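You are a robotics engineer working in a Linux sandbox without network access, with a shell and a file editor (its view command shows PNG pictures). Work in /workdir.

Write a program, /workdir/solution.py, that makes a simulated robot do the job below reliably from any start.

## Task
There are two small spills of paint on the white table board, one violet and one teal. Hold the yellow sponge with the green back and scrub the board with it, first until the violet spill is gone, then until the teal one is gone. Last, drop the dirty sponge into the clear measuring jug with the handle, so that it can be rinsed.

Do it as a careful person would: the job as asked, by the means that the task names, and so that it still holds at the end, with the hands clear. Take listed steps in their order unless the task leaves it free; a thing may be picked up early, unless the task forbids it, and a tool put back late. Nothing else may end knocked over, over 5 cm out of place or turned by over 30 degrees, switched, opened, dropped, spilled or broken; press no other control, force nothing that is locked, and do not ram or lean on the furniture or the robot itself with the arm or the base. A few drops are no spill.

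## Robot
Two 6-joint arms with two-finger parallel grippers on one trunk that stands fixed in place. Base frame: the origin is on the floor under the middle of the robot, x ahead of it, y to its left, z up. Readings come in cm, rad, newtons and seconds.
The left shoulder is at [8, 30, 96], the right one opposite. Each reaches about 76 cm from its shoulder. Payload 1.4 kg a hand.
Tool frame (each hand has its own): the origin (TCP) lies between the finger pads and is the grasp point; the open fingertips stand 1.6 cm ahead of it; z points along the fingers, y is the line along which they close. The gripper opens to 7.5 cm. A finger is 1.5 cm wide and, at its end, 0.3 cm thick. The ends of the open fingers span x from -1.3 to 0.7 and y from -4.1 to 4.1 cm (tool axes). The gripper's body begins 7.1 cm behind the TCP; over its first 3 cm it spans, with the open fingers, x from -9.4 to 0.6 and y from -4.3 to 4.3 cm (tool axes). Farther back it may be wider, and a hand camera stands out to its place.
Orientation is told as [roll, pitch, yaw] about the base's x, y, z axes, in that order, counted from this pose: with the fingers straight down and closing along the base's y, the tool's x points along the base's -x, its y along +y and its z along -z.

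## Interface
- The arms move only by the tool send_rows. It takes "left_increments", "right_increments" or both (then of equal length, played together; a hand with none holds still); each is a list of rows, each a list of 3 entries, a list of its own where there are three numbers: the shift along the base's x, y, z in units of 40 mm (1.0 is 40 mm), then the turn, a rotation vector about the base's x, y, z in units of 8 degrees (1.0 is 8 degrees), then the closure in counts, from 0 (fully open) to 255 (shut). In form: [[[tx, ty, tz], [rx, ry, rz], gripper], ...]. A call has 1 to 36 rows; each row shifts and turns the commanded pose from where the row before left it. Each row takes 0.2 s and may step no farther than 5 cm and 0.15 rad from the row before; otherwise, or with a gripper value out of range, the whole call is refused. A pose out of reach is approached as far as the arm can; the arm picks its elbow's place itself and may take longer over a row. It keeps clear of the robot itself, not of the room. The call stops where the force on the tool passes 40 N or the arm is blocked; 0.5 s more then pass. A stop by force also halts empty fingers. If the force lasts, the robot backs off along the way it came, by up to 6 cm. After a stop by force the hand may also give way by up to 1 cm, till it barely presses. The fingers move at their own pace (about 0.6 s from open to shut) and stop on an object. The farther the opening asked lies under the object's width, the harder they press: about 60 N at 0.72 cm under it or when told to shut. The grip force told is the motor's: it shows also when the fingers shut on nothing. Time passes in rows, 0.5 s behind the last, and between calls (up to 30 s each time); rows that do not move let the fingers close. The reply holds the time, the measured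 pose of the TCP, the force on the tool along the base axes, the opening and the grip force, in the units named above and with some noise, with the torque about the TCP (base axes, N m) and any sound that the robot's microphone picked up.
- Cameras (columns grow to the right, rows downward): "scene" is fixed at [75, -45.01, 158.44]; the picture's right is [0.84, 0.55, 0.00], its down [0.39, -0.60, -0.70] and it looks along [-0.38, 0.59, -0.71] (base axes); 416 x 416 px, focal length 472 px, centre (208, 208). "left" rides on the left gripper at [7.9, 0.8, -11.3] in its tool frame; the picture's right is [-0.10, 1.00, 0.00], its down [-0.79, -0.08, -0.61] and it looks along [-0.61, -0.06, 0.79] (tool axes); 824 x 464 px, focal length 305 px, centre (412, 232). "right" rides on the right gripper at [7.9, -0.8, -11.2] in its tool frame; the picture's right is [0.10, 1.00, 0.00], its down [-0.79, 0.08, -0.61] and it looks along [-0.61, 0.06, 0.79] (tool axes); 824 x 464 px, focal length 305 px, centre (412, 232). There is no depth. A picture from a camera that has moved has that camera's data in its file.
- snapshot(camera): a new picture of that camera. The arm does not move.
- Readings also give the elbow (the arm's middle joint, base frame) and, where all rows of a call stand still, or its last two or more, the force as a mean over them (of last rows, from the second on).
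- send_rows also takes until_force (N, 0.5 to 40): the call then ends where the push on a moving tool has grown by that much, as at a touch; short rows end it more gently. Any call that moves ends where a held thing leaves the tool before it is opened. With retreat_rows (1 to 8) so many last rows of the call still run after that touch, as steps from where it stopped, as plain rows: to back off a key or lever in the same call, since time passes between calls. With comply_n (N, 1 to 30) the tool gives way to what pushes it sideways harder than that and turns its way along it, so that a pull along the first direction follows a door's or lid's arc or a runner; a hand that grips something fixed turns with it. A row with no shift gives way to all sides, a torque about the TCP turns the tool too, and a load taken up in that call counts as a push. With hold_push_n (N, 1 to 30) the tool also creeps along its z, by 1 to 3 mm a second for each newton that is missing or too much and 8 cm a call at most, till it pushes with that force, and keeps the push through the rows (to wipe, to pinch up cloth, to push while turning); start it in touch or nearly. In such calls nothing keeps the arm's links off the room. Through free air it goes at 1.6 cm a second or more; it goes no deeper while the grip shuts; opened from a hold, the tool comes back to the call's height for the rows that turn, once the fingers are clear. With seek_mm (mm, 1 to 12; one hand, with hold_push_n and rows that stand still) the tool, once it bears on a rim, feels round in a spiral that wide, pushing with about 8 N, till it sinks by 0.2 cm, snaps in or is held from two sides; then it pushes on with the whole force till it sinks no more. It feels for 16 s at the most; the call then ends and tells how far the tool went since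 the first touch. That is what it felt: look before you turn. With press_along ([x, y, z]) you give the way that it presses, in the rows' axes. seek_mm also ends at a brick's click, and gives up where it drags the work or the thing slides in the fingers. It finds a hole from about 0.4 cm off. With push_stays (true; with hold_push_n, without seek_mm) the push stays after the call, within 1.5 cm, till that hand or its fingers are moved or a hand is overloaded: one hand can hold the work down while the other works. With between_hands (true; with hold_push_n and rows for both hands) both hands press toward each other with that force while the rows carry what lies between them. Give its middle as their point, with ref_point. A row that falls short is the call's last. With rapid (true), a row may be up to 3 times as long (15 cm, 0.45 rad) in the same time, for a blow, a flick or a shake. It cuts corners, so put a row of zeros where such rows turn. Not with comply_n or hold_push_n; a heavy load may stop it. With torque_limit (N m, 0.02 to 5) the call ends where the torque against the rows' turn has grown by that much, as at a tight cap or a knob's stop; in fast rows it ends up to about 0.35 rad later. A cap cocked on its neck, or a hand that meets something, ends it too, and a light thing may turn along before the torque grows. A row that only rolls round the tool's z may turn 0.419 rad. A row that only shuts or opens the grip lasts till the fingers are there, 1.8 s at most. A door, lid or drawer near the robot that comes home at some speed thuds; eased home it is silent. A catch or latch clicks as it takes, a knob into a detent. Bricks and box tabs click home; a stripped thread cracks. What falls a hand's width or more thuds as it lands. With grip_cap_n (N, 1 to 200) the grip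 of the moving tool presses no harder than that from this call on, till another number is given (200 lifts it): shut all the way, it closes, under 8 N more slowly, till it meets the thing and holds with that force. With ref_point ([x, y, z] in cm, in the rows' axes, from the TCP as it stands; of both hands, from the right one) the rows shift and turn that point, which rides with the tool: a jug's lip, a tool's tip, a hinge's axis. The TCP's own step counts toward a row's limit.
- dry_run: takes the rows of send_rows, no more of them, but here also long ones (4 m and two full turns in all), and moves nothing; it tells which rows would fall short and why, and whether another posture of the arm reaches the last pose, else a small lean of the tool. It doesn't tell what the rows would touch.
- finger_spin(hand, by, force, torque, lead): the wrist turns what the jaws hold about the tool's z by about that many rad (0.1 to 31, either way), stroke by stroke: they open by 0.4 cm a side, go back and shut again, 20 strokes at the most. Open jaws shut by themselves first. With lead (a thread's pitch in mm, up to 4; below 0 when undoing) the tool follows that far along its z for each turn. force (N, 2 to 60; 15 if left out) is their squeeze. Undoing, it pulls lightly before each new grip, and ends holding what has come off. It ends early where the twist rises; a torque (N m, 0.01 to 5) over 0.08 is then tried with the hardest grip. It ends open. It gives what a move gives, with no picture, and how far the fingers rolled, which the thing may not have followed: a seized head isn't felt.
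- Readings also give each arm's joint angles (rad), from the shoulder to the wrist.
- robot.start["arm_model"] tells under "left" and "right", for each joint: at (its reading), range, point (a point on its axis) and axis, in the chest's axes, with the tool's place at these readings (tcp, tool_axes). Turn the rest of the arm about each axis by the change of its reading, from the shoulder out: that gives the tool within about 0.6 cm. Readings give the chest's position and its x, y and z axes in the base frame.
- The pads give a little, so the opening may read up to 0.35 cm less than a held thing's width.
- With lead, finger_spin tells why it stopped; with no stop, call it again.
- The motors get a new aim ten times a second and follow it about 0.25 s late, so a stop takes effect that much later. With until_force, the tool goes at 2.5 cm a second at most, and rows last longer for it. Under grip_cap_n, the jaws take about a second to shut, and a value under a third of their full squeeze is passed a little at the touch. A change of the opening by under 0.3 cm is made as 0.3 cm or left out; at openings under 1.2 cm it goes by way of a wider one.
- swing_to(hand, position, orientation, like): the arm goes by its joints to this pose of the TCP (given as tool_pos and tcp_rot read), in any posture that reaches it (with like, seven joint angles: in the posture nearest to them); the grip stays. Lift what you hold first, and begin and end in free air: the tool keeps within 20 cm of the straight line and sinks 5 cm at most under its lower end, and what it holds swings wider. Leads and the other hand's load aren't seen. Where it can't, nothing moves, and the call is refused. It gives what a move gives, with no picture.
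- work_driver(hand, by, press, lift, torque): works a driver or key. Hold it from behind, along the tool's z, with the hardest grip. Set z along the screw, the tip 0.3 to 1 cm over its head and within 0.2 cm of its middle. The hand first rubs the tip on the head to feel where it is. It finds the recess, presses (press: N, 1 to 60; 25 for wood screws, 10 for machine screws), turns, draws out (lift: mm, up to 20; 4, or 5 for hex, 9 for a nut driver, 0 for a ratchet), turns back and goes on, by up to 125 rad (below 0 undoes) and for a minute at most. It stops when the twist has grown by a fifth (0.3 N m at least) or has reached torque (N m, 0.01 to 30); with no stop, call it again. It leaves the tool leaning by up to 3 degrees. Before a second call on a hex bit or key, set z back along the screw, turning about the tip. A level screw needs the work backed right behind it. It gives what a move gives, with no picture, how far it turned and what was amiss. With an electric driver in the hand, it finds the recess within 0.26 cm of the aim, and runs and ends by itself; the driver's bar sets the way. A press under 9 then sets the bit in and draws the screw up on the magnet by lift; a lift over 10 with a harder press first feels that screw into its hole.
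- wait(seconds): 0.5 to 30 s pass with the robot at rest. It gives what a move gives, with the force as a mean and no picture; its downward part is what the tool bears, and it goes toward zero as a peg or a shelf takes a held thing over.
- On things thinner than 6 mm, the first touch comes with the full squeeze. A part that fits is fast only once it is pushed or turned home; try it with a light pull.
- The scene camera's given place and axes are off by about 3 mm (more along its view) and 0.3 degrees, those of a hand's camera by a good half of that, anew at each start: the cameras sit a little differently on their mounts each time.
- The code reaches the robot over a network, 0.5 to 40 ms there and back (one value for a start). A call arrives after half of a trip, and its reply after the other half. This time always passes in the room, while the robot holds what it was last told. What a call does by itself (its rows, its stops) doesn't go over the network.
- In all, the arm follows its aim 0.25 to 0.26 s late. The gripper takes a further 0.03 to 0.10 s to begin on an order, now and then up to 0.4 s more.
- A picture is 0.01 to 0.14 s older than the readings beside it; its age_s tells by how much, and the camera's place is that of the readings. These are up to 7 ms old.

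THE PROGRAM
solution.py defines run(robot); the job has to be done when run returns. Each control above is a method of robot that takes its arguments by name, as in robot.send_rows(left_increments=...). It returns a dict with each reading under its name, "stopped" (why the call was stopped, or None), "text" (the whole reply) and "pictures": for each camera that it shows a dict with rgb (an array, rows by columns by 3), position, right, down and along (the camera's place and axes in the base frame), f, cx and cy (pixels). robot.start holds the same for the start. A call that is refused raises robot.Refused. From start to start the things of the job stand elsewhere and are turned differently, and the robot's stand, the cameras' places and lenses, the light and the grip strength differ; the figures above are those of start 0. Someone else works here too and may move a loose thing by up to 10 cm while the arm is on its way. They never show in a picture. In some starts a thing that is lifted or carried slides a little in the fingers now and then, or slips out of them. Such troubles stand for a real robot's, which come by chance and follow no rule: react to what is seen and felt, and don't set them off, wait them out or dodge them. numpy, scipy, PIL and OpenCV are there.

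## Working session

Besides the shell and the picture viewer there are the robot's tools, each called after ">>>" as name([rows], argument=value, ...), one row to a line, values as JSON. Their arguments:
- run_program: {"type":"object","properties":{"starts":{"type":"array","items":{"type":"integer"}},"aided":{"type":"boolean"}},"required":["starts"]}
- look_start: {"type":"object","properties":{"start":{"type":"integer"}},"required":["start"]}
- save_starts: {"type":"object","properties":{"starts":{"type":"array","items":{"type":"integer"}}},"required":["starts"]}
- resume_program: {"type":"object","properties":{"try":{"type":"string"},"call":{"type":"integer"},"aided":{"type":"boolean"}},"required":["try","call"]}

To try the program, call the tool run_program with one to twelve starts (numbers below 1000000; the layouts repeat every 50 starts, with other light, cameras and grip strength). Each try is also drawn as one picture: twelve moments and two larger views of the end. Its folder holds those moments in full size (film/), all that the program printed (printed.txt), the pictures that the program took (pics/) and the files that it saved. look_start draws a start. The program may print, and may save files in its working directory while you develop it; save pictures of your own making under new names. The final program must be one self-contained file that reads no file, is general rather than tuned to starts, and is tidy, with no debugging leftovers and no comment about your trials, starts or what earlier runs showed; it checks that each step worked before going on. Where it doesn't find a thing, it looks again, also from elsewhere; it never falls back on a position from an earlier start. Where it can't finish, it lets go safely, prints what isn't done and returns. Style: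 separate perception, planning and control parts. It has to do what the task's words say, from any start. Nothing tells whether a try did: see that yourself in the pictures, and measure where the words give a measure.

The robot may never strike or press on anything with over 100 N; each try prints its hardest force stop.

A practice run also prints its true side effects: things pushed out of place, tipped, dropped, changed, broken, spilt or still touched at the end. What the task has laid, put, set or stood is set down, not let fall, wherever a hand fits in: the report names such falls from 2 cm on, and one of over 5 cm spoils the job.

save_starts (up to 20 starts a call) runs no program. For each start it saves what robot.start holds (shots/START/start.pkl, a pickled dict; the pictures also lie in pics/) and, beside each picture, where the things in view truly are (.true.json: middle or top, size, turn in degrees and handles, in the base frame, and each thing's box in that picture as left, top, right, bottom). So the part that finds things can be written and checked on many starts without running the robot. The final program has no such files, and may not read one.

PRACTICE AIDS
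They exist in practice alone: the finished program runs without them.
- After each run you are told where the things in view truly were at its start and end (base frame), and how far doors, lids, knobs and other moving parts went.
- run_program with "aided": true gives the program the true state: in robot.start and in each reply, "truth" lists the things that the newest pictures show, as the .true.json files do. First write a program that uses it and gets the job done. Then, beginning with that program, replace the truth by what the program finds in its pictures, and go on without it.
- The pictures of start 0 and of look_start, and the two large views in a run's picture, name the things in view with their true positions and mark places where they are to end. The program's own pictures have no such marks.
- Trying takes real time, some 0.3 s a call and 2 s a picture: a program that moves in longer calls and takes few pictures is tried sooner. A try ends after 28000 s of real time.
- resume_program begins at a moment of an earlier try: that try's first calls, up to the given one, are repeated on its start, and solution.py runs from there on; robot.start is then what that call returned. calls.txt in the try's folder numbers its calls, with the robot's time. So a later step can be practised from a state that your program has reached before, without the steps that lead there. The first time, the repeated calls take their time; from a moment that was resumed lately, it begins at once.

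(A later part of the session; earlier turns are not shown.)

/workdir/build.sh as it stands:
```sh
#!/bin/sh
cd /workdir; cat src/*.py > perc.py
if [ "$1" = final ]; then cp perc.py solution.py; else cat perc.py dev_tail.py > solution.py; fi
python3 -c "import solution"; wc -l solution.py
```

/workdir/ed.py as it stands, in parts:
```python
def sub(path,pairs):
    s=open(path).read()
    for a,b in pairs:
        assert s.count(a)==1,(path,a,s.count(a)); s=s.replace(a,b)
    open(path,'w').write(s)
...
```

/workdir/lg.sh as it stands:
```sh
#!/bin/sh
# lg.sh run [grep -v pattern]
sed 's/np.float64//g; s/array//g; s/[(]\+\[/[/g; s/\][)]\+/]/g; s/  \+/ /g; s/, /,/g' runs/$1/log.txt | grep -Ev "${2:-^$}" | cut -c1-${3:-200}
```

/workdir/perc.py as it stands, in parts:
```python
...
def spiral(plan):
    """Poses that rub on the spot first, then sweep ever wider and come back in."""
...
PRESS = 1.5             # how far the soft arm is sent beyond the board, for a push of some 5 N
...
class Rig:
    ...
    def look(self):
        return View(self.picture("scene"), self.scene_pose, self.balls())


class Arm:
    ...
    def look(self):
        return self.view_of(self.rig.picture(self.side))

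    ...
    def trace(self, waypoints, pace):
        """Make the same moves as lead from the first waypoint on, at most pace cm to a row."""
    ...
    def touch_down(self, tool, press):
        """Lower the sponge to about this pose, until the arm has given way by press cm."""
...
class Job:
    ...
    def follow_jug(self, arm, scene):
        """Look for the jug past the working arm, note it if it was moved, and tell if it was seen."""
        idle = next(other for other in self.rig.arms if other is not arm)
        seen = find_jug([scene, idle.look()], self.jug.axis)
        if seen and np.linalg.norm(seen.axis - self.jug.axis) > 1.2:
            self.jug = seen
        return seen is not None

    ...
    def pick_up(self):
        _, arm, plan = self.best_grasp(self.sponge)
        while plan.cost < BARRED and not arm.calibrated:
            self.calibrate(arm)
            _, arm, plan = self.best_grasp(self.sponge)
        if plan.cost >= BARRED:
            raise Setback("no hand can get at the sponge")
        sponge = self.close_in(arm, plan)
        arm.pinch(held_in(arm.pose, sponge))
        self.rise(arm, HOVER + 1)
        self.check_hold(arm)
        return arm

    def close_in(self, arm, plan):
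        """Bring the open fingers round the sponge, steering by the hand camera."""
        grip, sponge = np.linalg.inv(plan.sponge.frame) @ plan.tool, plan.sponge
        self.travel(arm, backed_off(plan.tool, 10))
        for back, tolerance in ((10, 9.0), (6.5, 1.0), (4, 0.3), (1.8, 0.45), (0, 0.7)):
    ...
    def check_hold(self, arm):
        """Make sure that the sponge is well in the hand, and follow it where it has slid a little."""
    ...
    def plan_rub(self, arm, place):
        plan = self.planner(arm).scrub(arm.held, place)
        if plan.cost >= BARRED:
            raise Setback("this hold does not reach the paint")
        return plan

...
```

```bash
cd /workdir && cat mq.py | head -40; ls runs/007_start7/pics | tail -8; python3 mq.py 4 1 007_start7:0 41 007_start16:0 39 007_start18:0 38 007_start4:0 50
```

```text
# mq.py cols scale run:k run:k ...   (k = index of snapshot; run may be left out after the first)
import sys
from devlib import *
cols,sc=int(sys.argv[1]),float(sys.argv[2]); ims=[]
for a in sys.argv[3:]:
    if ':' in a: run,a=a.split(':')
    im=cv2.imread(picfiles(run)[int(a)]+'.png'); im=cv2.resize(im,None,fx=sc,fy=sc,interpolation=cv2.INTER_AREA if sc<1 else cv2.INTER_CUBIC)
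    cv2.putText(im,run[9:]+':'+a,(5,18),0,0.55,(0,0,255),2); ims.append(im)
H=max(i.shape[0] for i in ims); ims=[cv2.copyMakeBorder(i,0,H-i.shape[0],0,2,0) for i in ims]
rows=[np.hstack(ims[i:i+cols]) for i in range(0,len(ims),cols)]; W=max(r.shape[1] for r in rows)
cv2.imwrite('tmp/m.png',np.vstack([cv2.copyMakeBorder(r,0,2,0,W-r.shape[1],0) for r in rows]))
141_left.json
141_left.png
145_scene.json
145_scene.png
146_right.json
146_right.png
147_left.json
147_left.png
```

View /workdir/tmp/m.png

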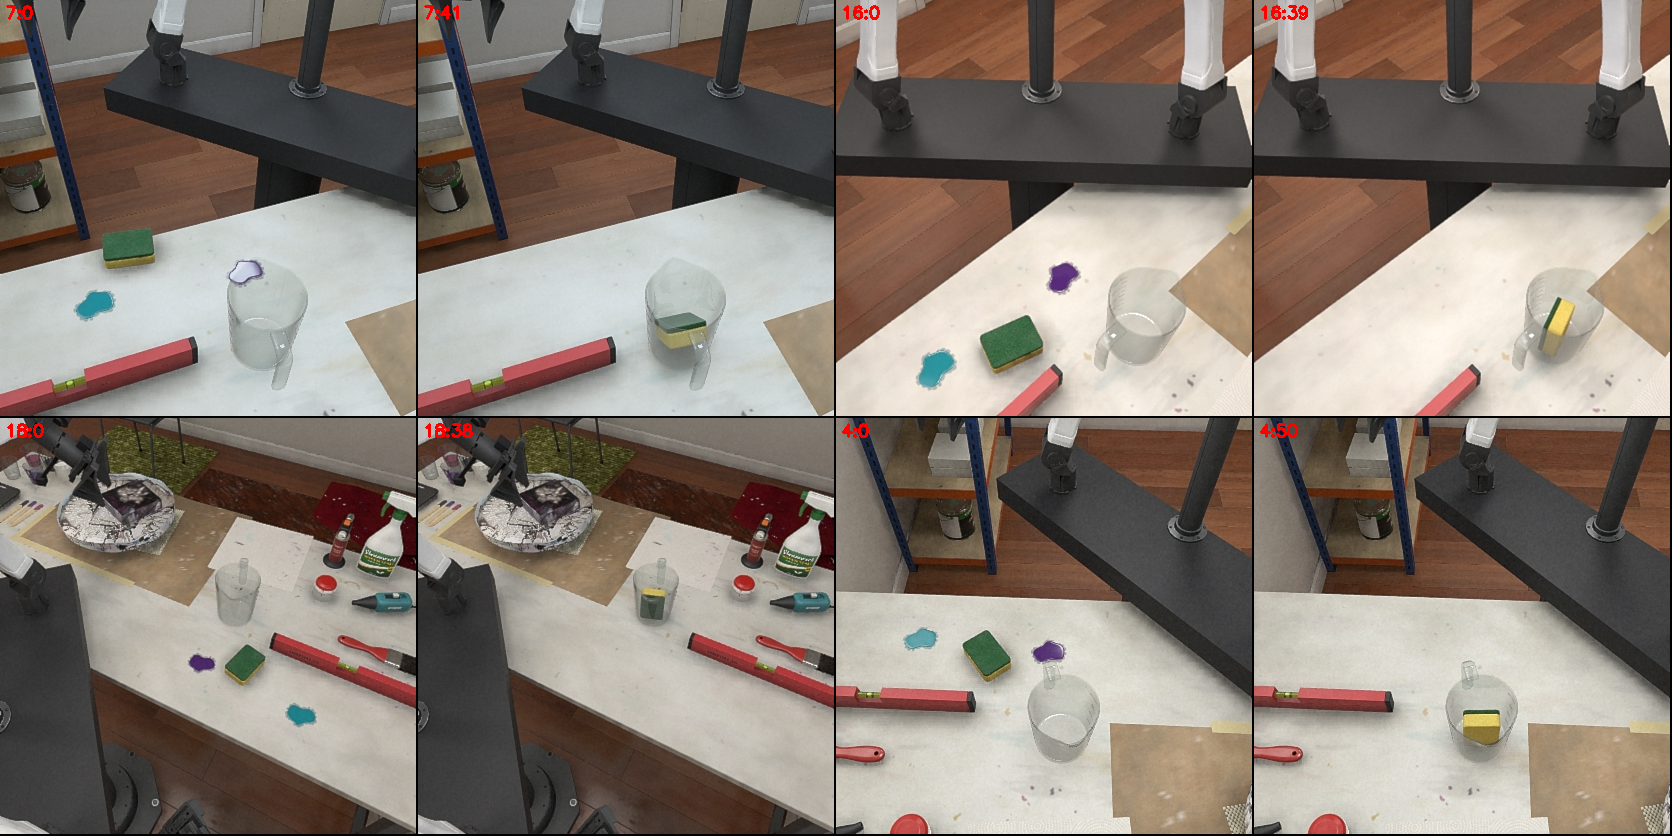

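```bash
cd /workdir && cat ed.py && python3 - <<'E'
from ed import *
sub(D,'''        self.check_hold(arm)
        plan = self.plan_rub(arm, place)
        arm.touch_down(plan.tool, PRESS)
        arm.trace(spiral(plan), 2.5)
''','''        self.check_hold(arm)
        self.follow_jug(arm, self.rig.look())
        plan = self.plan_rub(arm, place)
        arm.touch_down(plan.tool, PRESS)
        with suppress(Setback):         # the hold and the board are looked at next in any case
            arm.trace(spiral(plan), 2.5)
''')
E
./build.sh
```

```text
def sub(path,pairs):
    s=open(path).read()
    for a,b in pairs:
        assert s.count(a)==1,(path,a,s.count(a)); s=s.replace(a,b)
    open(path,'w').write(s)
def between(path,a,b,new):
    s=open(path).read(); i=s.index(a); j=s.index(b,i) if b else len(s); open(path,'w').write(s[:i]+new+s[j:])
A='src/a_head.py'; B='src/b_perception.py'; C='src/c_planning.py'; D='src/d_control.py'; T='dev_tail.py'
1381 solution.pyTraceback (most recent call last):
  File "<stdin>", line 2, in <module>
TypeError: sub() takes 2 positional arguments but 3 were given
```

>>> run_program(starts=[51,52,53,55,58,59,60,61,62,63,65,67], aided=true)

```text
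start 51: the program ran to its end; ended at 291 s after 162 calls; force stops 0; side effects: none; picture: runs/008_start51/film.png
truly, at the start (base frame, cm): sponge middle [50.3, -13.9, 77.6]; measuring jug middle [58.0, 9.7, 83.2], turned -44.0 degrees; wet bloom painting middle [35.0, 60.0, 83.6], turned -70.0 degrees; paint tray middle [30.0, 58.4, 81.1], turned to 0.0 degrees (shut 0.0, open 360.0); cream grip mat middle [33.8, 57.9, 76.2], turned -35.0 degrees; paper towel middle [72.3, 30.5, 76.0], its own corners [[52.6, 29.0, 76.1], [73.9, 10.8, 76.0], [92.0, 32.1, 76.0], [70.8, 50.2, 76.1]], 100% lying open; spirit level middle [73.9, -19.4, 78.6], turned -45.0 degrees
truly, at the end (base frame, cm): sponge middle [56.1, 10.4, 81.1]; measuring jug middle [58.0, 9.7, 83.2], turned -44.0 degrees; wet bloom painting middle [35.0, 60.0, 83.6], turned -70.0 degrees; paint tray middle [30.0, 58.4, 81.1], turned to 0.0 degrees (shut 0.0, open 360.0); cream grip mat middle [33.8, 57.9, 76.2], turned -35.0 degrees
truly, parts that move: paint tray turns from 0 (shut) to 360 (open) degrees: 0 at the start, 0 to 0 on the way, 0 at the end; dial turns from 0 (shut) to 355 (open) degrees: 0 at the start, 0 to 0 on the way, 0 at the end; blower switch slides from 0 (shut) to 14 (open) mm: 0 at the start, 0 to 0 on the way, 0 at the end; medium pump slides from 0 (shut) to 13 (open) mm: -0 at the start, -0 to -0 on the way, -0 at the end; gas knob of the torch turns from 0 (shut) to 90 (open) degrees: 0 at the start, 0 to 0 on the way, 0 at the end; igniter of the torch slides from 0 (shut) to 4 (open) mm: -0 at the start, -0 to -0 on the way, -0 at the end; spray cleaner trigger turns from 0 (shut) to 20 (open) degrees: -0 at the start, -0 to -0 on the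 way, -0 at the end
Both spills are gone and the sponge is in the jug.

start 52: the program ran to its end; ended at 184 s after 116 calls; force stops 0; side effects: none; picture: runs/008_start52/film.png
truly, at the start (base frame, cm): sponge middle [41.6, -5.7, 77.6]; measuring jug middle [51.4, 15.7, 83.2], turned 127.0 degrees; paper towel middle [68.8, 41.1, 76.0], its own corners [[49.1, 39.6, 76.1], [70.3, 21.4, 76.0], [88.4, 42.7, 76.0], [67.2, 60.8, 76.1]], 100% lying open; spirit level middle [70.4, -8.8, 78.6], turned -45.0 degrees; dial middle [78.5, 17.7, 80.8], turned to 0.0 degrees (shut 0.0, open 355.0); timer middle [78.5, 17.7, 77.7], turned -45.0 degrees; cream grip mat middle [30.3, 68.5, 76.2], turned -35.0 degrees; paint tray middle [26.5, 69.0, 81.1], turned to 0.0 degrees (shut 0.0, open 360.0)
truly, at the end (base frame, cm): sponge middle [52.5, 14.7, 80.9]; measuring jug middle [51.4, 15.7, 83.2], turned 127.0 degrees; paint tray middle [26.5, 69.0, 81.1], turned to 0.0 degrees (shut 0.0, open 360.0); cream grip mat middle [30.3, 68.5, 76.2], turned -35.0 degrees
truly, parts that move: dial turns from 0 (shut) to 355 (open) degrees: 0 at the start, 0 to 0 on the way, 0 at the end; paint tray turns from 0 (shut) to 360 (open) degrees: 0 at the start, 0 to 0 on the way, 0 at the end; medium pump slides from 0 (shut) to 13 (open) mm: -0 at the start, -0 to -0 on the way, -0 at the end; gas knob of the torch turns from 0 (shut) to 90 (open) degrees: 0 at the start, 0 to 0 on the way, 0 at the end; igniter of the torch slides from 0 (shut) to 4 (open) mm: -0 at the start, -0 to -0 on the way, -0 at the end
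Both spills are gone and the sponge is in the jug.

start 53: the program ran to its end; ended at 239 s after 162 calls; force stops 0; side effects: none; picture: runs/008_start53/film.png
truly, at the start (base frame, cm): sponge middle [40.9, -9.7, 77.6]; measuring jug middle [48.0, 21.5, 83.2], turned -77.0 degrees; spirit level middle [70.4, -8.8, 78.6], turned -45.0 degrees; paint tray middle [26.5, 69.0, 81.1], turned to 0.0 degrees (shut 0.0, open 360.0); cream grip mat middle [30.3, 68.5, 76.2], turned -35.0 degrees; paper towel middle [68.8, 41.1, 76.0], its own corners [[49.1, 39.6, 76.1], [70.3, 21.4, 76.0], [88.4, 42.7, 76.0], [67.2, 60.8, 76.1]], 100% lying open
truly, at the end (base frame, cm): sponge middle [47.1, 23.9, 81.1]; measuring jug middle [48.0, 21.5, 83.2], turned -77.0 degrees; paint tray middle [26.5, 69.0, 81.1], turned to 0.0 degrees (shut 0.0, open 360.0); cream grip mat middle [30.3, 68.5, 76.2], turned -35.0 degrees
truly, parts that move: paint tray turns from 0 (shut) to 360 (open) degrees: 0 at the start, 0 to 0 on the way, 0 at the end; dial turns from 0 (shut) to 355 (open) degrees: 0 at the start, 0 to 0 on the way, 0 at the end; medium pump slides from 0 (shut) to 13 (open) mm: -0 at the start, -0 to -0 on the way, -0 at the end; gas knob of the torch turns from 0 (shut) to 90 (open) degrees: 0 at the start, 0 to 0 on the way, 0 at the end; igniter of the torch slides from 0 (shut) to 4 (open) mm: -0 at the start, -0 to -0 on the way, -0 at the end
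Setback: the right arm stopped: stopped in row 1 (right hand): the held thing left the tool; the commanded pose is now the measured one
Both spills are gone and the sponge is in the jug.

start 55: the program ran to its end; ended at 264 s after 165 calls; force stops 0; side effects: none; picture: runs/008_start55/film.png
truly, at the start (base frame, cm): sponge middle [52.5, -8.6, 77.6]; measuring jug middle [49.7, 18.5, 83.2], turned 67.0 degrees; paper towel middle [72.3, 37.6, 76.0], its own corners [[52.6, 36.0, 76.1], [73.9, 17.9, 76.0], [92.0, 39.1, 76.0], [70.8, 57.2, 76.1]], 100% lying open; paint tray middle [30.0, 65.5, 81.1], turned to 0.0 degrees (shut 0.0, open 360.0); cream grip mat middle [33.8, 65.0, 76.2], turned -35.0 degrees; spirit level middle [73.9, -12.4, 78.6], turned -45.0 degrees
truly, at the end (base frame, cm): sponge middle [49.1, 16.4, 81.1]; measuring jug middle [49.7, 18.5, 83.2], turned 67.0 degrees; wet bloom painting middle [35.0, 67.0, 83.6], turned -70.0 degrees; paint tray middle [30.0, 65.5, 81.1], turned to 0.0 degrees (shut 0.0, open 360.0); cream grip mat middle [33.8, 65.0, 76.2], turned -35.0 degrees
truly, parts that move: paint tray turns from 0 (shut) to 360 (open) degrees: 0 at the start, 0 to 0 on the way, 0 at the end; dial turns from 0 (shut) to 355 (open) degrees: 0 at the start, 0 to 0 on the way, 0 at the end; gas knob of the torch turns from 0 (shut) to 90 (open) degrees: 0 at the start, 0 to 0 on the way, 0 at the end; igniter of the torch slides from 0 (shut) to 4 (open) mm: -0 at the start, -0 to -0 on the way, -0 at the end
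Setback: the right arm stopped: stopped in row 8 (right hand): the held thing left the tool; the commanded pose is now the measured one
Both spills are gone and the sponge is in the jug.

start 58: the program ran to its end; ended at 176 s after 111 calls; force stops 0; side effects: none; picture: runs/008_start58/film.png
truly, at the start (base frame, cm): sponge middle [49.4, -19.6, 77.6]; measuring jug middle [57.2, 10.5, 83.2], turned -58.0 degrees; paint tray middle [33.6, 61.9, 81.1], turned to 0.0 degrees (shut 0.0, open 360.0); cream grip mat middle [37.3, 61.4, 76.2], turned -35.0 degrees; wet bloom painting middle [38.5, 63.5, 83.6], turned -70.0 degrees; paper towel middle [75.8, 34.0, 76.0], its own corners [[56.2, 32.5, 76.1], [77.4, 14.4, 76.0], [95.5, 35.6, 76.0], [74.3, 53.7, 76.1]], 100% lying open; spirit level middle [77.4, -15.9, 78.6], turned -45.0 degrees
truly, at the end (base frame, cm): sponge middle [56.8, 11.8, 81.0]; measuring jug middle [57.2, 10.5, 83.2], turned -58.0 degrees; paint tray middle [33.6, 61.9, 81.1], turned to 0.0 degrees (shut 0.0, open 360.0); wet bloom painting middle [38.5, 63.5, 83.6], turned -70.0 degrees; turntable middle [33.4, 61.6, 77.9], turned -45.0 degrees; cream grip mat middle [37.3, 61.4, 76.2], turned -35.0 degrees
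truly, parts that move: paint tray turns from 0 (shut) to 360 (open) degrees: 0 at the start, 0 to 0 on the way, 0 at the end; dial turns from 0 (shut) to 355 (open) degrees: 0 at the start, 0 to 0 on the way, 0 at the end; medium pump slides from 0 (shut) to 13 (open) mm: -0 at the start, -0 to -0 on the way, -0 at the end; gas knob of the torch turns from 0 (shut) to 90 (open) degrees: 0 at the start, 0 to 0 on the way, 0 at the end; igniter of the torch slides from 0 (shut) to 4 (open) mm: -0 at the start, -0 to -0 on the way, -0 at the end
Both spills are gone and the sponge is in the jug.

start 59: the program ran to its end; ended at 256 s after 170 calls; force stops 0; side effects: none; picture: runs/008_start59/film.png
truly, at the start (base frame, cm): sponge middle [47.2, -10.3, 77.6]; measuring jug middle [70.9, 15.6, 83.2], turned 136.0 degrees; paint tray middle [37.1, 65.5, 81.1], turned to 0.0 degrees (shut 0.0, open 360.0); cream grip mat middle [40.9, 65.0, 76.2], turned -35.0 degrees; paper towel middle [79.4, 37.6, 76.0], its own corners [[59.7, 36.0, 76.1], [80.9, 17.9, 76.0], [99.0, 39.1, 76.0], [77.8, 57.2, 76.1]], 100% lying open
truly, at the end (base frame, cm): sponge middle [73.4, 14.4, 81.3]; measuring jug middle [70.9, 15.6, 83.2], turned 136.0 degrees; paint tray middle [37.1, 65.5, 81.1], turned to 0.0 degrees (shut 0.0, open 360.0); wet bloom painting middle [42.1, 67.0, 83.6], turned -70.0 degrees; turntable middle [37.0, 65.1, 77.9], turned -45.0 degrees; cream grip mat middle [40.9, 65.0, 76.2], turned -35.0 degrees
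truly, parts that move: paint tray turns from 0 (shut) to 360 (open) degrees: 0 at the start, 0 to 0 on the way, 0 at the end; dial turns from 0 (shut) to 355 (open) degrees: 0 at the start, 0 to 0 on the way, 0 at the end; medium pump slides from 0 (shut) to 13 (open) mm: -0 at the start, -0 to -0 on the way, -0 at the end; gas knob of the torch turns from 0 (shut) to 90 (open) degrees: 0 at the start, 0 to 0 on the way, 0 at the end; spray cleaner trigger turns from 0 (shut) to 20 (open) degrees: -0 at the start, -0 to -0 on the way, -0 at the end; igniter of the torch slides from 0 (shut) to 4 (open) mm: -0 at the start, -0 to -0 on the way, -0 at the end
Setback: this hold does not reach the jug
Both spills are gone and the sponge is in the jug.

start 60: the program ran to its end; ended at 235 s after 134 calls; force stops 0; side effects: none; picture: runs/008_start60/film.png
truly, at the start (base frame, cm): sponge middle [45.0, -10.1, 77.6]; measuring jug middle [57.0, 21.9, 83.2], turned 79.0 degrees; paper towel middle [72.3, 44.7, 76.0], its own corners [[52.6, 43.1, 76.1], [73.9, 25.0, 76.0], [92.0, 46.2, 76.0], [70.8, 64.3, 76.1]], 100% lying open; spirit level middle [73.9, -5.3, 78.6], turned -45.0 degrees; cream grip mat middle [33.8, 72.0, 76.2], turned -35.0 degrees; dial middle [82.0, 21.2, 80.8], turned to 0.0 degrees (shut 0.0, open 355.0); paint tray middle [30.0, 72.5, 81.1], turned to 0.0 degrees (shut 0.0, open 360.0); timer middle [82.0, 21.2, 77.7], turned -45.0 degrees
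truly, at the end (base frame, cm): sponge middle [56.9, 20.6, 80.9]; measuring jug middle [57.0, 22.0, 83.2], turned 79.0 degrees; paint tray middle [30.0, 72.5, 81.1], turned to 0.0 degrees (shut 0.0, open 360.0); wet bloom painting middle [35.0, 74.1, 83.6], turned -70.0 degrees; cream grip mat middle [33.8, 72.0, 76.2], turned -35.0 degrees
truly, parts that move: dial turns from 0 (shut) to 355 (open) degrees: 0 at the start, 0 to 0 on the way, 0 at the end; paint tray turns from 0 (shut) to 360 (open) degrees: 0 at the start, 0 to 0 on the way, 0 at the end; medium pump slides from 0 (shut) to 13 (open) mm: -0 at the start, -0 to -0 on the way, -0 at the end; gas knob of the torch turns from 0 (shut) to 90 (open) degrees: 0 at the start, 0 to 0 on the way, 0 at the end; igniter of the torch slides from 0 (shut) to 4 (open) mm: -0 at the start, -0 to -0 on the way, -0 at the end; spray cleaner trigger turns from 0 (shut) to 20 (open) degrees: -0 at the start, -0 to -0 on the way, -0 at the end
Both spills are gone and the sponge is in the jug.

start 61: the program ran to its end; ended at 184 s after 118 calls; force stops 0; side effects: none; picture: runs/008_start61/film.png
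truly, at the start (base frame, cm): sponge middle [50.0, -12.4, 77.6]; measuring jug middle [57.5, 16.4, 83.2], turned 44.0 degrees; paint tray middle [37.1, 65.5, 81.1], turned to 0.0 degrees (shut 0.0, open 360.0); cream grip mat middle [40.9, 65.0, 76.2], turned -35.0 degrees; paper towel middle [79.4, 37.6, 76.0], its own corners [[59.7, 36.0, 76.1], [80.9, 17.9, 76.0], [99.0, 39.1, 76.0], [77.8, 57.2, 76.1]], 100% lying open
truly, at the end (base frame, cm): sponge middle [56.9, 15.4, 81.0]; measuring jug middle [57.6, 16.4, 83.2], turned 44.0 degrees; paint tray middle [37.1, 65.5, 81.1], turned to 0.0 degrees (shut 0.0, open 360.0); wet bloom painting middle [42.1, 67.0, 83.6], turned -70.0 degrees; turntable middle [37.0, 65.1, 77.9], turned -45.0 degrees; cream grip mat middle [40.9, 65.0, 76.2], turned -35.0 degrees
truly, parts that move: paint tray turns from 0 (shut) to 360 (open) degrees: 0 at the start, 0 to 0 on the way, 0 at the end; dial turns from 0 (shut) to 355 (open) degrees: 0 at the start, 0 to 0 on the way, 0 at the end; medium pump slides from 0 (shut) to 13 (open) mm: -0 at the start, -0 to -0 on the way, -0 at the end; gas knob of the torch turns from 0 (shut) to 90 (open) degrees: 0 at the start, 0 to 0 on the way, 0 at the end
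Both spills are gone and the sponge is in the jug.

start 62: the program ran to its end; ended at 183 s after 116 calls; force stops 0; side effects: none; picture: runs/008_start62/film.png
truly, at the start (base frame, cm): sponge middle [37.5, -3.5, 77.6]; measuring jug middle [53.6, 24.1, 83.2], turned 48.0 degrees; paper towel middle [72.3, 44.7, 76.0], its own corners [[52.6, 43.1, 76.1], [73.9, 25.0, 76.0], [92.0, 46.2, 76.0], [70.8, 64.3, 76.1]], 100% lying open; spirit level middle [73.9, -5.3, 78.6], turned -45.0 degrees; dial middle [82.0, 21.2, 80.8], turned to 0.0 degrees (shut 0.0, open 355.0); cream grip mat middle [33.8, 72.0, 76.2], turned -35.0 degrees; timer middle [82.0, 21.2, 77.7], turned -45.0 degrees
truly, at the end (base frame, cm): sponge middle [52.4, 23.4, 81.1]; measuring jug middle [53.6, 24.1, 83.2], turned 49.0 degrees; paint tray middle [30.0, 72.5, 81.1], turned to 0.0 degrees (shut 0.0, open 360.0); wet bloom painting middle [35.0, 74.1, 83.6], turned -70.0 degrees; cream grip mat middle [33.8, 72.0, 76.2], turned -35.0 degrees
truly, parts that move: dial turns from 0 (shut) to 355 (open) degrees: 0 at the start, 0 to 0 on the way, 0 at the end; paint tray turns from 0 (shut) to 360 (open) degrees: 0 at the start, 0 to 0 on the way, 0 at the end; blower switch slides from 0 (shut) to 14 (open) mm: 0 at the start, 0 to 0 on the way, 0 at the end; medium pump slides from 0 (shut) to 13 (open) mm: -0 at the start, -0 to -0 on the way, -0 at the end; gas knob of the torch turns from 0 (shut) to 90 (open) degrees: 0 at the start, 0 to 0 on the way, 0 at the end; igniter of the torch slides from 0 (shut) to 4 (open) mm: -0 at the start, -0 to -0 on the way, -0 at the end
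Both spills are gone and the sponge is in the jug.

start 63: the program ran to its end; ended at 190 s after 119 calls; force stops 0; side effects: none; picture: runs/008_start63/film.png
truly, at the start (base frame, cm): sponge middle [45.6, -8.6, 77.6]; measuring jug middle [50.3, 20.4, 83.2], turned -136.0 degrees; paper towel middle [68.8, 41.1, 76.0], its own corners [[49.1, 39.6, 76.1], [70.3, 21.4, 76.0], [88.4, 42.7, 76.0], [67.2, 60.8, 76.1]], 100% lying open; spirit level middle [70.4, -8.8, 78.6], turned -45.0 degrees; dial middle [78.5, 17.7, 80.8], turned to 0.0 degrees (shut 0.0, open 355.0); cream grip mat middle [30.3, 68.5, 76.2], turned -35.0 degrees; wet bloom painting middle [31.5, 70.6, 83.6], turned -70.0 degrees; paint tray middle [26.5, 69.0, 81.1], turned to 0.0 degrees (shut 0.0, open 360.0); timer middle [78.5, 17.7, 77.7], turned -45.0 degrees
truly, at the end (base frame, cm): sponge middle [51.4, 21.7, 80.8]; measuring jug middle [50.3, 20.4, 83.2], turned -136.0 degrees; wet bloom painting middle [31.5, 70.6, 83.6], turned -70.0 degrees; paint tray middle [26.5, 69.0, 81.1], turned to 0.0 degrees (shut 0.0, open 360.0); cream grip mat middle [30.3, 68.5, 76.2], turned -35.0 degrees
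truly, parts that move: dial turns from 0 (shut) to 355 (open) degrees: 0 at the start, 0 to 0 on the way, 0 at the end; paint tray turns from 0 (shut) to 360 (open) degrees: 0 at the start, 0 to 0 on the way, 0 at the end; medium pump slides from 0 (shut) to 13 (open) mm: -0 at the start, -0 to -0 on the way, -0 at the end; gas knob of the torch turns from 0 (shut) to 90 (open) degrees: 0 at the start, 0 to 0 on the way, 0 at the end; igniter of the torch slides from 0 (shut) to 4 (open) mm: -0 at the start, -0 to -0 on the way, -0 at the end; spray cleaner trigger turns from 0 (shut) to 20 (open) degrees: -0 at the start, -0 to -0 on the way, -0 at the end
Both spills are gone and the sponge is in the jug.

start 65: the program ran to its end; ended at 223 s after 146 calls; force stops 0; side effects: none; picture: runs/008_start65/film.png
truly, at the start (base frame, cm): sponge middle [46.8, -8.1, 77.6]; measuring jug middle [55.5, 21.2, 83.2], turned 127.0 degrees; paper towel middle [68.8, 41.1, 76.0], its own corners [[49.1, 39.6, 76.1], [70.3, 21.4, 76.0], [88.4, 42.7, 76.0], [67.2, 60.8, 76.1]], 100% lying open; spirit level middle [70.4, -8.8, 78.6], turned -45.0 degrees; cream grip mat middle [30.3, 68.5, 76.2], turned -35.0 degrees; wet bloom painting middle [31.5, 70.6, 83.6], turned -70.0 degrees; dial middle [78.5, 17.7, 80.8], turned to 0.0 degrees (shut 0.0, open 355.0); paint tray middle [26.5, 69.0, 81.1], turned to 0.0 degrees (shut 0.0, open 360.0); timer middle [78.5, 17.7, 77.7], turned -45.0 degrees
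truly, at the end (base frame, cm): sponge middle [56.3, 20.5, 81.1]; measuring jug middle [55.5, 21.2, 83.2], turned 128.0 degrees; wet bloom painting middle [31.5, 70.6, 83.6], turned -70.0 degrees; paint tray middle [26.5, 69.0, 81.1], turned to 0.0 degrees (shut 0.0, open 360.0); cream grip mat middle [30.3, 68.5, 76.2], turned -35.0 degrees
truly, parts that move: dial turns from 0 (shut) to 355 (open) degrees: 0 at the start, 0 to 0 on the way, 0 at the end; paint tray turns from 0 (shut) to 360 (open) degrees: 0 at the start, 0 to 0 on the way, 0 at the end; medium pump slides from 0 (shut) to 13 (open) mm: -0 at the start, -0 to -0 on the way, -0 at the end; gas knob of the torch turns from 0 (shut) to 90 (open) degrees: 0 at the start, 0 to 0 on the way, 0 at the end; igniter of the torch slides from 0 (shut) to 4 (open) mm: -0 at the start, -0 to -0 on the way, -0 at the end; spray cleaner trigger turns from 0 (shut) to 20 (open) degrees: -0 at the start, -0 to -0 on the way, -0 at the end
Setback: the right arm stopped: stopped in row 7 (right hand): the held thing left the tool; the commanded pose is now the measured one
Both spills are gone and the sponge is in the jug.

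start 67: the program ran to its end; ended at 184 s after 115 calls; force stops 0; side effects: none; picture: runs/008_start67/film.png
truly, at the start (base frame, cm): sponge middle [47.5, -16.5, 77.6]; measuring jug middle [58.3, 19.1, 83.2], turned 138.0 degrees; paint tray middle [33.6, 61.9, 81.1], turned to 0.0 degrees (shut 0.0, open 360.0); cream grip mat middle [37.3, 61.4, 76.2], turned -35.0 degrees; paper towel middle [75.8, 34.0, 76.0], its own corners [[56.2, 32.5, 76.1], [77.4, 14.4, 76.0], [95.5, 35.6, 76.0], [74.3, 53.7, 76.1]], 100% lying open; spirit level middle [77.4, -15.9, 78.6], turned -45.0 degrees
truly, at the end (base frame, cm): sponge middle [59.5, 18.4, 80.9]; measuring jug middle [58.3, 19.1, 83.2], turned 138.0 degrees; paint tray middle [33.6, 61.9, 81.1], turned to 0.0 degrees (shut 0.0, open 360.0); wet bloom painting middle [38.5, 63.5, 83.6], turned -70.0 degrees; turntable middle [33.4, 61.6, 77.9], turned -45.0 degrees; cream grip mat middle [37.3, 61.4, 76.2], turned -35.0 degrees
truly, parts that move: paint tray turns from 0 (shut) to 360 (open) degrees: 0 at the start, 0 to 0 on the way, 0 at the end; dial turns from 0 (shut) to 355 (open) degrees: 0 at the start, 0 to 0 on the way, 0 at the end; medium pump slides from 0 (shut) to 13 (open) mm: -0 at the start, -0 to -0 on the way, -0 at the end; gas knob of the torch turns from 0 (shut) to 90 (open) degrees: 0 at the start, 0 to 0 on the way, 0 at the end; igniter of the torch slides from 0 (shut) to 4 (open) mm: -0 at the start, -0 to -0 on the way, -0 at the end; spray cleaner trigger turns from 0 (shut) to 20 (open) degrees: -0 at the start, -0 to -0 on the way, -0 at the end
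Both spills are gone and the sponge is in the jug.
```

```bash
cd /workdir; for s in 51 60; do echo == $s; ./lg.sh 008_start$s 'calib|track none| jug |survey|grasp' 175; done
```

```text
== 51
 46.8 37 closed in err in tool [ 0.1 -0.1 -0.04] seen-plan [-0.3 -0.14 0.48] seen-true [0.26 0.05 0.48]
 50.6 40 hold 3.22 7.5 held [0.34 0. 1.32] seen [0.31 0.11 1.9 ] pitch 14 ag 0.88 17_right est-true [0.54 0.17 0.37] tcp [ 50.43 -13.77 85.64] [37. 16. 1.]
 53.6 43 hold 3.22 7.5 held [0.34 0. 1.32] seen [0.31 0.07 1.89] pitch 14 ag 0.87 18_right est-true [ 0.68 -0.05 0.25] tcp [ 54.04 -19.73 88.21] [62. 18. 0.]
 56.4 47 hold 3.22 7.0 held [0.34 0. 1.32] seen [0.31 0.13 1.88] pitch 14 ag 0.88 21_right est-true [0.52 0.18 0.55] tcp [40.79 -5.07 85.22] [36. 17. 1.]
 65.5 57 down [ 0.32 0.35 -0.41] F [-1.3,-1.8,9.6] [36. 18. -0.]
 65.5 57 spiral [4.5 4.5 4.5 4.5 4.5 4.5 4.5 4.5 4.5 4.5 4.5 4.5] 0.0
106.5 66 hold 3.22 7.1 held [0.34 0. 1.32] seen [0.31 0.17 1.93] pitch 14 ag 0.87 22_right est-true [ 0.72 -0.07 0.28] tcp [ 54.17 -19.65 88.35] [62. 19. -0.]
106.5 68 remains violet [[36.35,-1.1 ],(0.72)),[35.7 ,-2.72],(0.53)),[44.71,-7.62],(0.41))] insight 1.00 ['18_right','19_scene','22_right','23_scene']
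109.8 70 hold 3.22 7.4 held [0.34 0. 1.32] seen [0.31 0.16 1.95] pitch 14 ag 0.88 25_right est-true [0.52 0.14 0.55] tcp [35.99 -1.31 84.81] [44. 17. 1.]
118.7 80 down [ 0.31 0.23 -0.41] F [-2.5,-1.9,9.7] [44. 18. 0.]
118.7 80 spiral [4.5 4.5 4.5 4.5 4.5 4.5 4.5 4.5 4.5 4.5 4.5 4.5] 0.0
160.2 89 hold 3.22 7.0 held [0.34 0. 1.32] seen [0.31 0.13 1.91] pitch 13 ag 0.88 26_right est-true [ 0.63 -0.06 0.13] tcp [ 53.98 -19.64 88.29] [62. 18. -0.]
160.2 91 remains violet [[44.58,-7.65],(0.35))] insight 1.00 ['18_right','19_scene','26_right','27_scene']
163.0 93 hold 3.22 7.3 held [0.34 0. 1.32] seen [0.34 0.17 1.91] pitch 13 ag 0.88 29_right est-true [0.45 0.22 0.59] tcp [44.32 -7.82 84.85] [30. 17. 1.]
172.6 104 down [ 0.51 0.33 -0.57] F [-2.9,-1.3,10.4] [30. 18. 0.]
172.6 104 spiral [4.5 4.5 4.5 4.5 4.5 4.5 4.5 4.5 4.5 4.5 4.5 4.5] 0.0
213.4 113 hold 3.22 7.2 held [0.34 0. 1.32] seen [0.33 0.16 1.93] pitch 13 ag 0.88 30_right est-true [ 0.7 -0.11 0.25] tcp [ 54.05 -19.69 88.21] [62. 19. -0.]
213.4 115 remains violet [] insight 1.00 ['18_right','19_scene','30_right','31_scene']
217.5 118 hold 3.22 7.3 held [0.34 0. 1.32] seen [0.33 0.16 1.93] pitch 13 ag 0.88 33_right est-true [0.49 0.19 0.42] tcp [ 48.81 -13.94 87.98] [21. 18. -0.]
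220.1 122 hold 3.22 7.1 held [0.34 0. 1.32] seen [0.33 0.14 1.98] pitch 14 ag 0.88 36_right est-true [0.54 0.03 0.23] tcp [ 59.43 -25.87 86.89] [ 4. 19. -0.]
229.2 132 down [ 0.45 0.1 -0.5 ] F [-2.7,-0.1,6.8] [ 4. 18. -0.]
229.2 132 spiral [3.75 4.5 4.5 4.5 4.5 4.5 4.5 4.5 4.5 4.5 4.5 4.5 ] 0.0
269.9 141 hold 3.22 7.1 held [0.34 0. 1.32] seen [0.31 0.15 1.97] pitch 13 ag 0.88 37_right est-true [0.41 0.17 0.37] tcp [ 48.73 -14.05 87.93] [21. 18. -0.]
269.9 143 remains teal [] insight 1.00 ['33_right','34_scene','37_right','38_scene']
274.2 145 hold 3.22 7.5 held [0.34 0. 1.32] seen [ 0.36 -0.01 2.28] pitch 17 ag 0.86 40_right est-true [ 0.36 -0.04 -0.16] tcp [ 53.62 8.03 104.57] [-128. 89. 166.]
277.9 150 hold 3.22 7.2 held [0.34 0. 1.32] seen [0.38 0. 2.4 ] pitch 18 ag 0.85 43_right est-true [ 0.22 -0.07 -0.13] tcp [56.68 10.6 97.81] [-122. 90. 161.]
283.1 157 release right [56.67 10.55 93.78] [-162. 89. -159.]
290.4 162 injug True [('48_scene',[2.1,3.1],('49_right',[3.8,2.1,1.5,4.6],('50_left',[0.4]] true [56.1 10.4 81.1]
== 60
 50.8 39 closed in err in tool [ 0.06 -0.06 0.12] seen-plan [-0.3 0.05 0.12] seen-true [-0.41 0.76 0.12]
 50.8 40 STOP stopped in row 2 (right hand): the held thing left the tool; the commanded pose is now the
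 55.2 43 hold 3.33 8.1 held [0.4 0. 1.45] seen [0.47 0.1 1.87] pitch 23 ag 0.87 18_right est-true [-0.15 0.91 0. ] tcp [44.69 -9.3 86.09] [30. 22. 0.]
 56.5 45 hold 3.33 8.5 held [0.4 0. 1.45] seen [0.47 0.06 1.86] pitch 23 ag 0.88 19_right est-true [-0.02 0.82 -0.04] tcp [44.95 -9.5 88.44] [28. 25. 0.]
 59.4 49 hold 3.33 7.7 held [0.4 0. 1.45] seen [0.46 0.09 1.87] pitch 23 ag 0.88 22_right est-true [-0.35 0.83 0.2 ] tcp [39.87 9.53 86.88] [49. 25. 0.]
 67.7 58 down [ 0.4 0.4 -0.28] F [-2.3,-2.8,6.5] [50. 25. -0.]
 67.7 58 spiral [4.5 4.5 4.5 4.5 4.5 4.5 4.5 4.5 4.5 4.5 4.5 4.5] 0.0
108.5 67 hold 3.33 7.8 held [0.4 0. 1.45] seen [0.48 0.09 1.91] pitch 24 ag 0.87 23_right est-true [-0.03 0.72 0.03] tcp [44.65 -9.68 88.11] [28. 25. -0.]
108.5 69 remains violet [[34. ,7.88],(0.25))] insight 1.00 ['19_right','20_scene','23_right','24_scene']
111.5 71 hold 3.33 8.6 held [0.4 0. 1.45] seen [0.49 0.11 1.93] pitch 24 ag 0.88 26_right est-true [-0.33 0.82 0.3 ] tcp [34.3 7.6 86.78] [53. 26. 0.]
119.8 80 down [ 0.04 0.38 -0.38] F [-1.7,-3.0,8.3] [54. 25. -0.]
119.8 80 spiral [4.5 4.5 4.5 4.5 4.5 4.5 4.5 4.5 4.5 4.5 4.5 4.5] 0.0
159.7 88 hold 3.33 7.6 held [0.4 0. 1.45] seen [0.51 0.11 1.94] pitch 25 ag 0.87 27_right est-true [-0.03 0.79 -0.03] tcp [44.65 -9.51 88.25] [27. 25. -0.]
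159.7 90 remains violet [] insight 1.00 ['19_right','20_scene','27_right','28_scene']
163.4 93 hold 3.33 8.4 held [0.4 0. 1.45] seen [0.51 0.09 2.04] pitch 26 ag 0.87 30_right est-true [-0.24 0.92 0.15] tcp [45.12 3.76 88.13] [16. 25. -0.]
166.3 97 hold 3.33 8.8 held [0.4 0. 1.45] seen [0.49 0.11 1.97] pitch 25 ag 0.88 33_right est-true [ 0.02 0.96 -0.04] tcp [ 58.48 -11.4 86.24] [19. 25. -1.]
174.7 106 down [ 0.43 0.06 -0.48] F [-2.1,0.3,6.1] [20. 25. -0.]
174.7 106 spiral [3. 2.25 3. 4.5 4.5 4.5 4.5 4.5 4.5 4.5 4.5 3.75] 0.8
214.6 114 hold 3.33 8.2 held [0.4 0. 1.45] seen [0.53 0.07 2.12] pitch 27 ag 0.88 34_right est-true [-0.27 0.86 0.22] tcp [45.19 3.81 88.5 ] [16. 25. -1.]
214.6 116 remains teal [] insight 1.00 ['30_right','31_scene','34_right','35_scene']
219.3 118 hold 3.33 8.5 held [0.4 0. 1.45] seen [ 0.65 -0.02 2.19] pitch 30 ag 0.86 37_right est-true [-0.07 0.72 0.2 ] tcp [ 52.9 17.48 104.95] [-104. 88. 149.]
222.3 122 hold 3.33 8.0 held [0.4 0. 1.45] seen [ 0.74 -0.02 2.35] pitch 33 ag 0.86 40_right est-true [-0.22 0.79 0.14] tcp [55.77 20.36 97.46] [ 60. 89. -14.]
227.3 129 release right [55.74 20.37 93.49] [ 163. 90. -117.]
235.1 134 injug True [('45_scene',[0.8],('46_right',[1.1],('47_left',[2.1,2.1]] true [56.9 20.6 80.9]
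```

```bash
cd /workdir && for s in 53 55 65; do echo == $s; ./lg.sh 008_start$s 'calib|track none| jug |grasp' 165 | grep -B3 -A5 SETBACK; done
```

```text
== 53
 62.3 49 hold 3.24 9.5 held [0.22 0. 1.39] seen [0.09 0.41 1.93] pitch 14 ag 0.87 19_right est-true [-0.59 -0.65 0.08] tcp [40.03 -9.88 88.27] [30. 18. 1.]
 64.8 53 hold 3.24 9.5 held [0.22 0. 1.39] seen [0.1 0.42 1.92] pitch 14 ag 0.87 22_right est-true [-0.43 -0.39 0.22] tcp [36.11 5.12 86.71] [50. 19. 0.]
 70.9 60 STOP stopped in row 1 (right hand): the held thing left the tool; the commanded pose is now the
 72.4 60 SETBACK in touch_down the right arm stopped: stopped in row 1 (right hand): the held thing left the tool; the commanded pose is now the measured one
 84.3 69 down [ 0.19 0.1 -0.33] F [-1.2,0.1,6.1] [30. 18. 0.]
 86.7 70 release right [40.11 -9.98 78.83] [31. 18. 0.]
 92.4 75 survey rinsing False sponge [40.34,-9.54,77.6 ],[0.,0.,1.] true [41. -9.3 77.6] {'violet': [36.09,5.5 ],True),'teal': [ 54.51,-15.83],True)}
108.1 90 closed in err in tool [-0.05 -0.11 -0.16] seen-plan [-0.31 -0.17 0.37] seen-true [-0.97 -0.41 0.37]
111.8 93 hold 3.33 9.8 held [0.2 0. 1.2] seen [0.08 0.48 1.73] pitch 15 ag 0.87 31_right est-true [-0.64 -0.38 0.13] tcp [39.76 -9.76 86.34] [31. 16. 1.]
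== 55
 68.8 58 down [ 0.33 0.22 -0.62] F [-5.1,-4.5,11.4] [43. 24. 0.]
 68.8 58 spiral [4.5 3. 3. 4.5 4.5 4.5 4.5 4.5 4.5 4.5 4.5 4.5] 0.4
 92.0 62 STOP stopped in row 8 (right hand): the held thing left the tool; the commanded pose is now the
 94.7 62 SETBACK in rub the right arm stopped: stopped in row 8 (right hand): the held thing left the tool; the commanded pose is now the measured one
105.7 70 down [ 0.29 0.11 -0.32] F [-0.2,0.0,4.6] [25. 24. 0.]
107.4 71 release right [52.65 -8.59 77.8 ] [25. 24. -0.]
113.5 76 survey rinsing False sponge [52.97,-8.77,77.6 ],[0.,0.,1.] true [52.9 -8.7 77.6] {'violet': [40.43,2.25],True),'teal': [ 58.93,-19.19],True)}
129.5 91 closed in err in tool [-0.16 -0.03 0.12] seen-plan [-0.08 -0.15 0.16] seen-true [-0. -0.22 0.16]
133.2 94 hold 3.33 8.9 held [0.16 0. 1.45] seen [0.32 0.13 1.8 ] pitch 22 ag 0.89 30_right est-true [ 0.23 -0.01 0.07] tcp [52.8 -9.08 84.98] [24. 21. 1.]
== 65
 35.3 25 survey rinsing False sponge [46.68,-8.06,77.6 ],[0.,0.,1.] true [46.8 -8.1 77.6] {'violet': [36.64,5.64],True),'teal': [ 55.05,-15.5 ],True)}
 46.7 35 closed in err in tool [ 0.05 -0.04 0.05] seen-plan [-0.29 -0.39 0.34] seen-true [-0.41 -0.35 0.34]
 48.5 37 STOP stopped in row 7 (right hand): the held thing left the tool; the commanded pose is now the
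 50.7 37 SETBACK in pick_up the right arm stopped: stopped in row 7 (right hand): the held thing left the tool; the commanded pose is now the measured one
 60.8 45 down [0.08 0.14 0.09] F [-2.3,-2.2,4.4] [28. 18. 0.]
 63.0 46 release right [46.59 -8.15 79.15] [28. 18. -0.]
 70.0 52 survey rinsing False sponge [46.83,-7.71,77.6 ],[0.,0.,1.] true [47. -7.7 77.6] {'violet': [36.64,5.64],True),'teal': [ 55.05,-15.5 ],True)}
 88.7 70 closed in err in tool [ 0.01 -0.09 -0.1 ] seen-plan [-0.24 -0.41 0.45] seen-true [-0.42 -0.42 0.45]
 88.7 71 STOP stopped in row 4 (right hand): the held thing left the tool; the commanded pose is now the
```

```bash
cd /workdir && cat pv.py; python3 pv.py 008_start51:0 008_start51:1 008_start51:2 008_start60:0 008_start60:1
```

```text
# pv.py run:idx ... : board maps before/after with marks
import sys, perc as P
from devlib import *
rows=[]
for a in sys.argv[1:]:
    run,i=a.split(':'); e=pickle.load(open(f'runs/{run}/dev.pkl','rb'))['paint'][int(i)]; c,ce,r,vs=e[:4]
    V=[P.View(pic(run,n),f,b) for n,f,b in vs]; sp=P.Spill(ce,r,True); G=P.square_grid(ce,12,P.MAP_STEP); row=[]
    for b,af in zip(V[:2],V[2:]):
        m,j=P.paint_left(b,af,sp,c,G)
        for v in(b,af):
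            L=v.board_map(G); im=np.clip((L-np.nanmedian(L))*400+190,0,255); im[np.isnan(im)]=0; im=cv2.resize(im.astype(np.uint8),None,fx=2,fy=2)
            if v is af: M=cv2.resize(m.astype(np.uint8),None,fx=2,fy=2)>0; im[P.grown(M,4)&~P.grown(M,3)]=(255,0,0)
            row.append(im)
    rows.append(np.hstack(row))
cv2.imwrite('tmp/m2.png',np.vstack(rows)[:,:,::-1])
```

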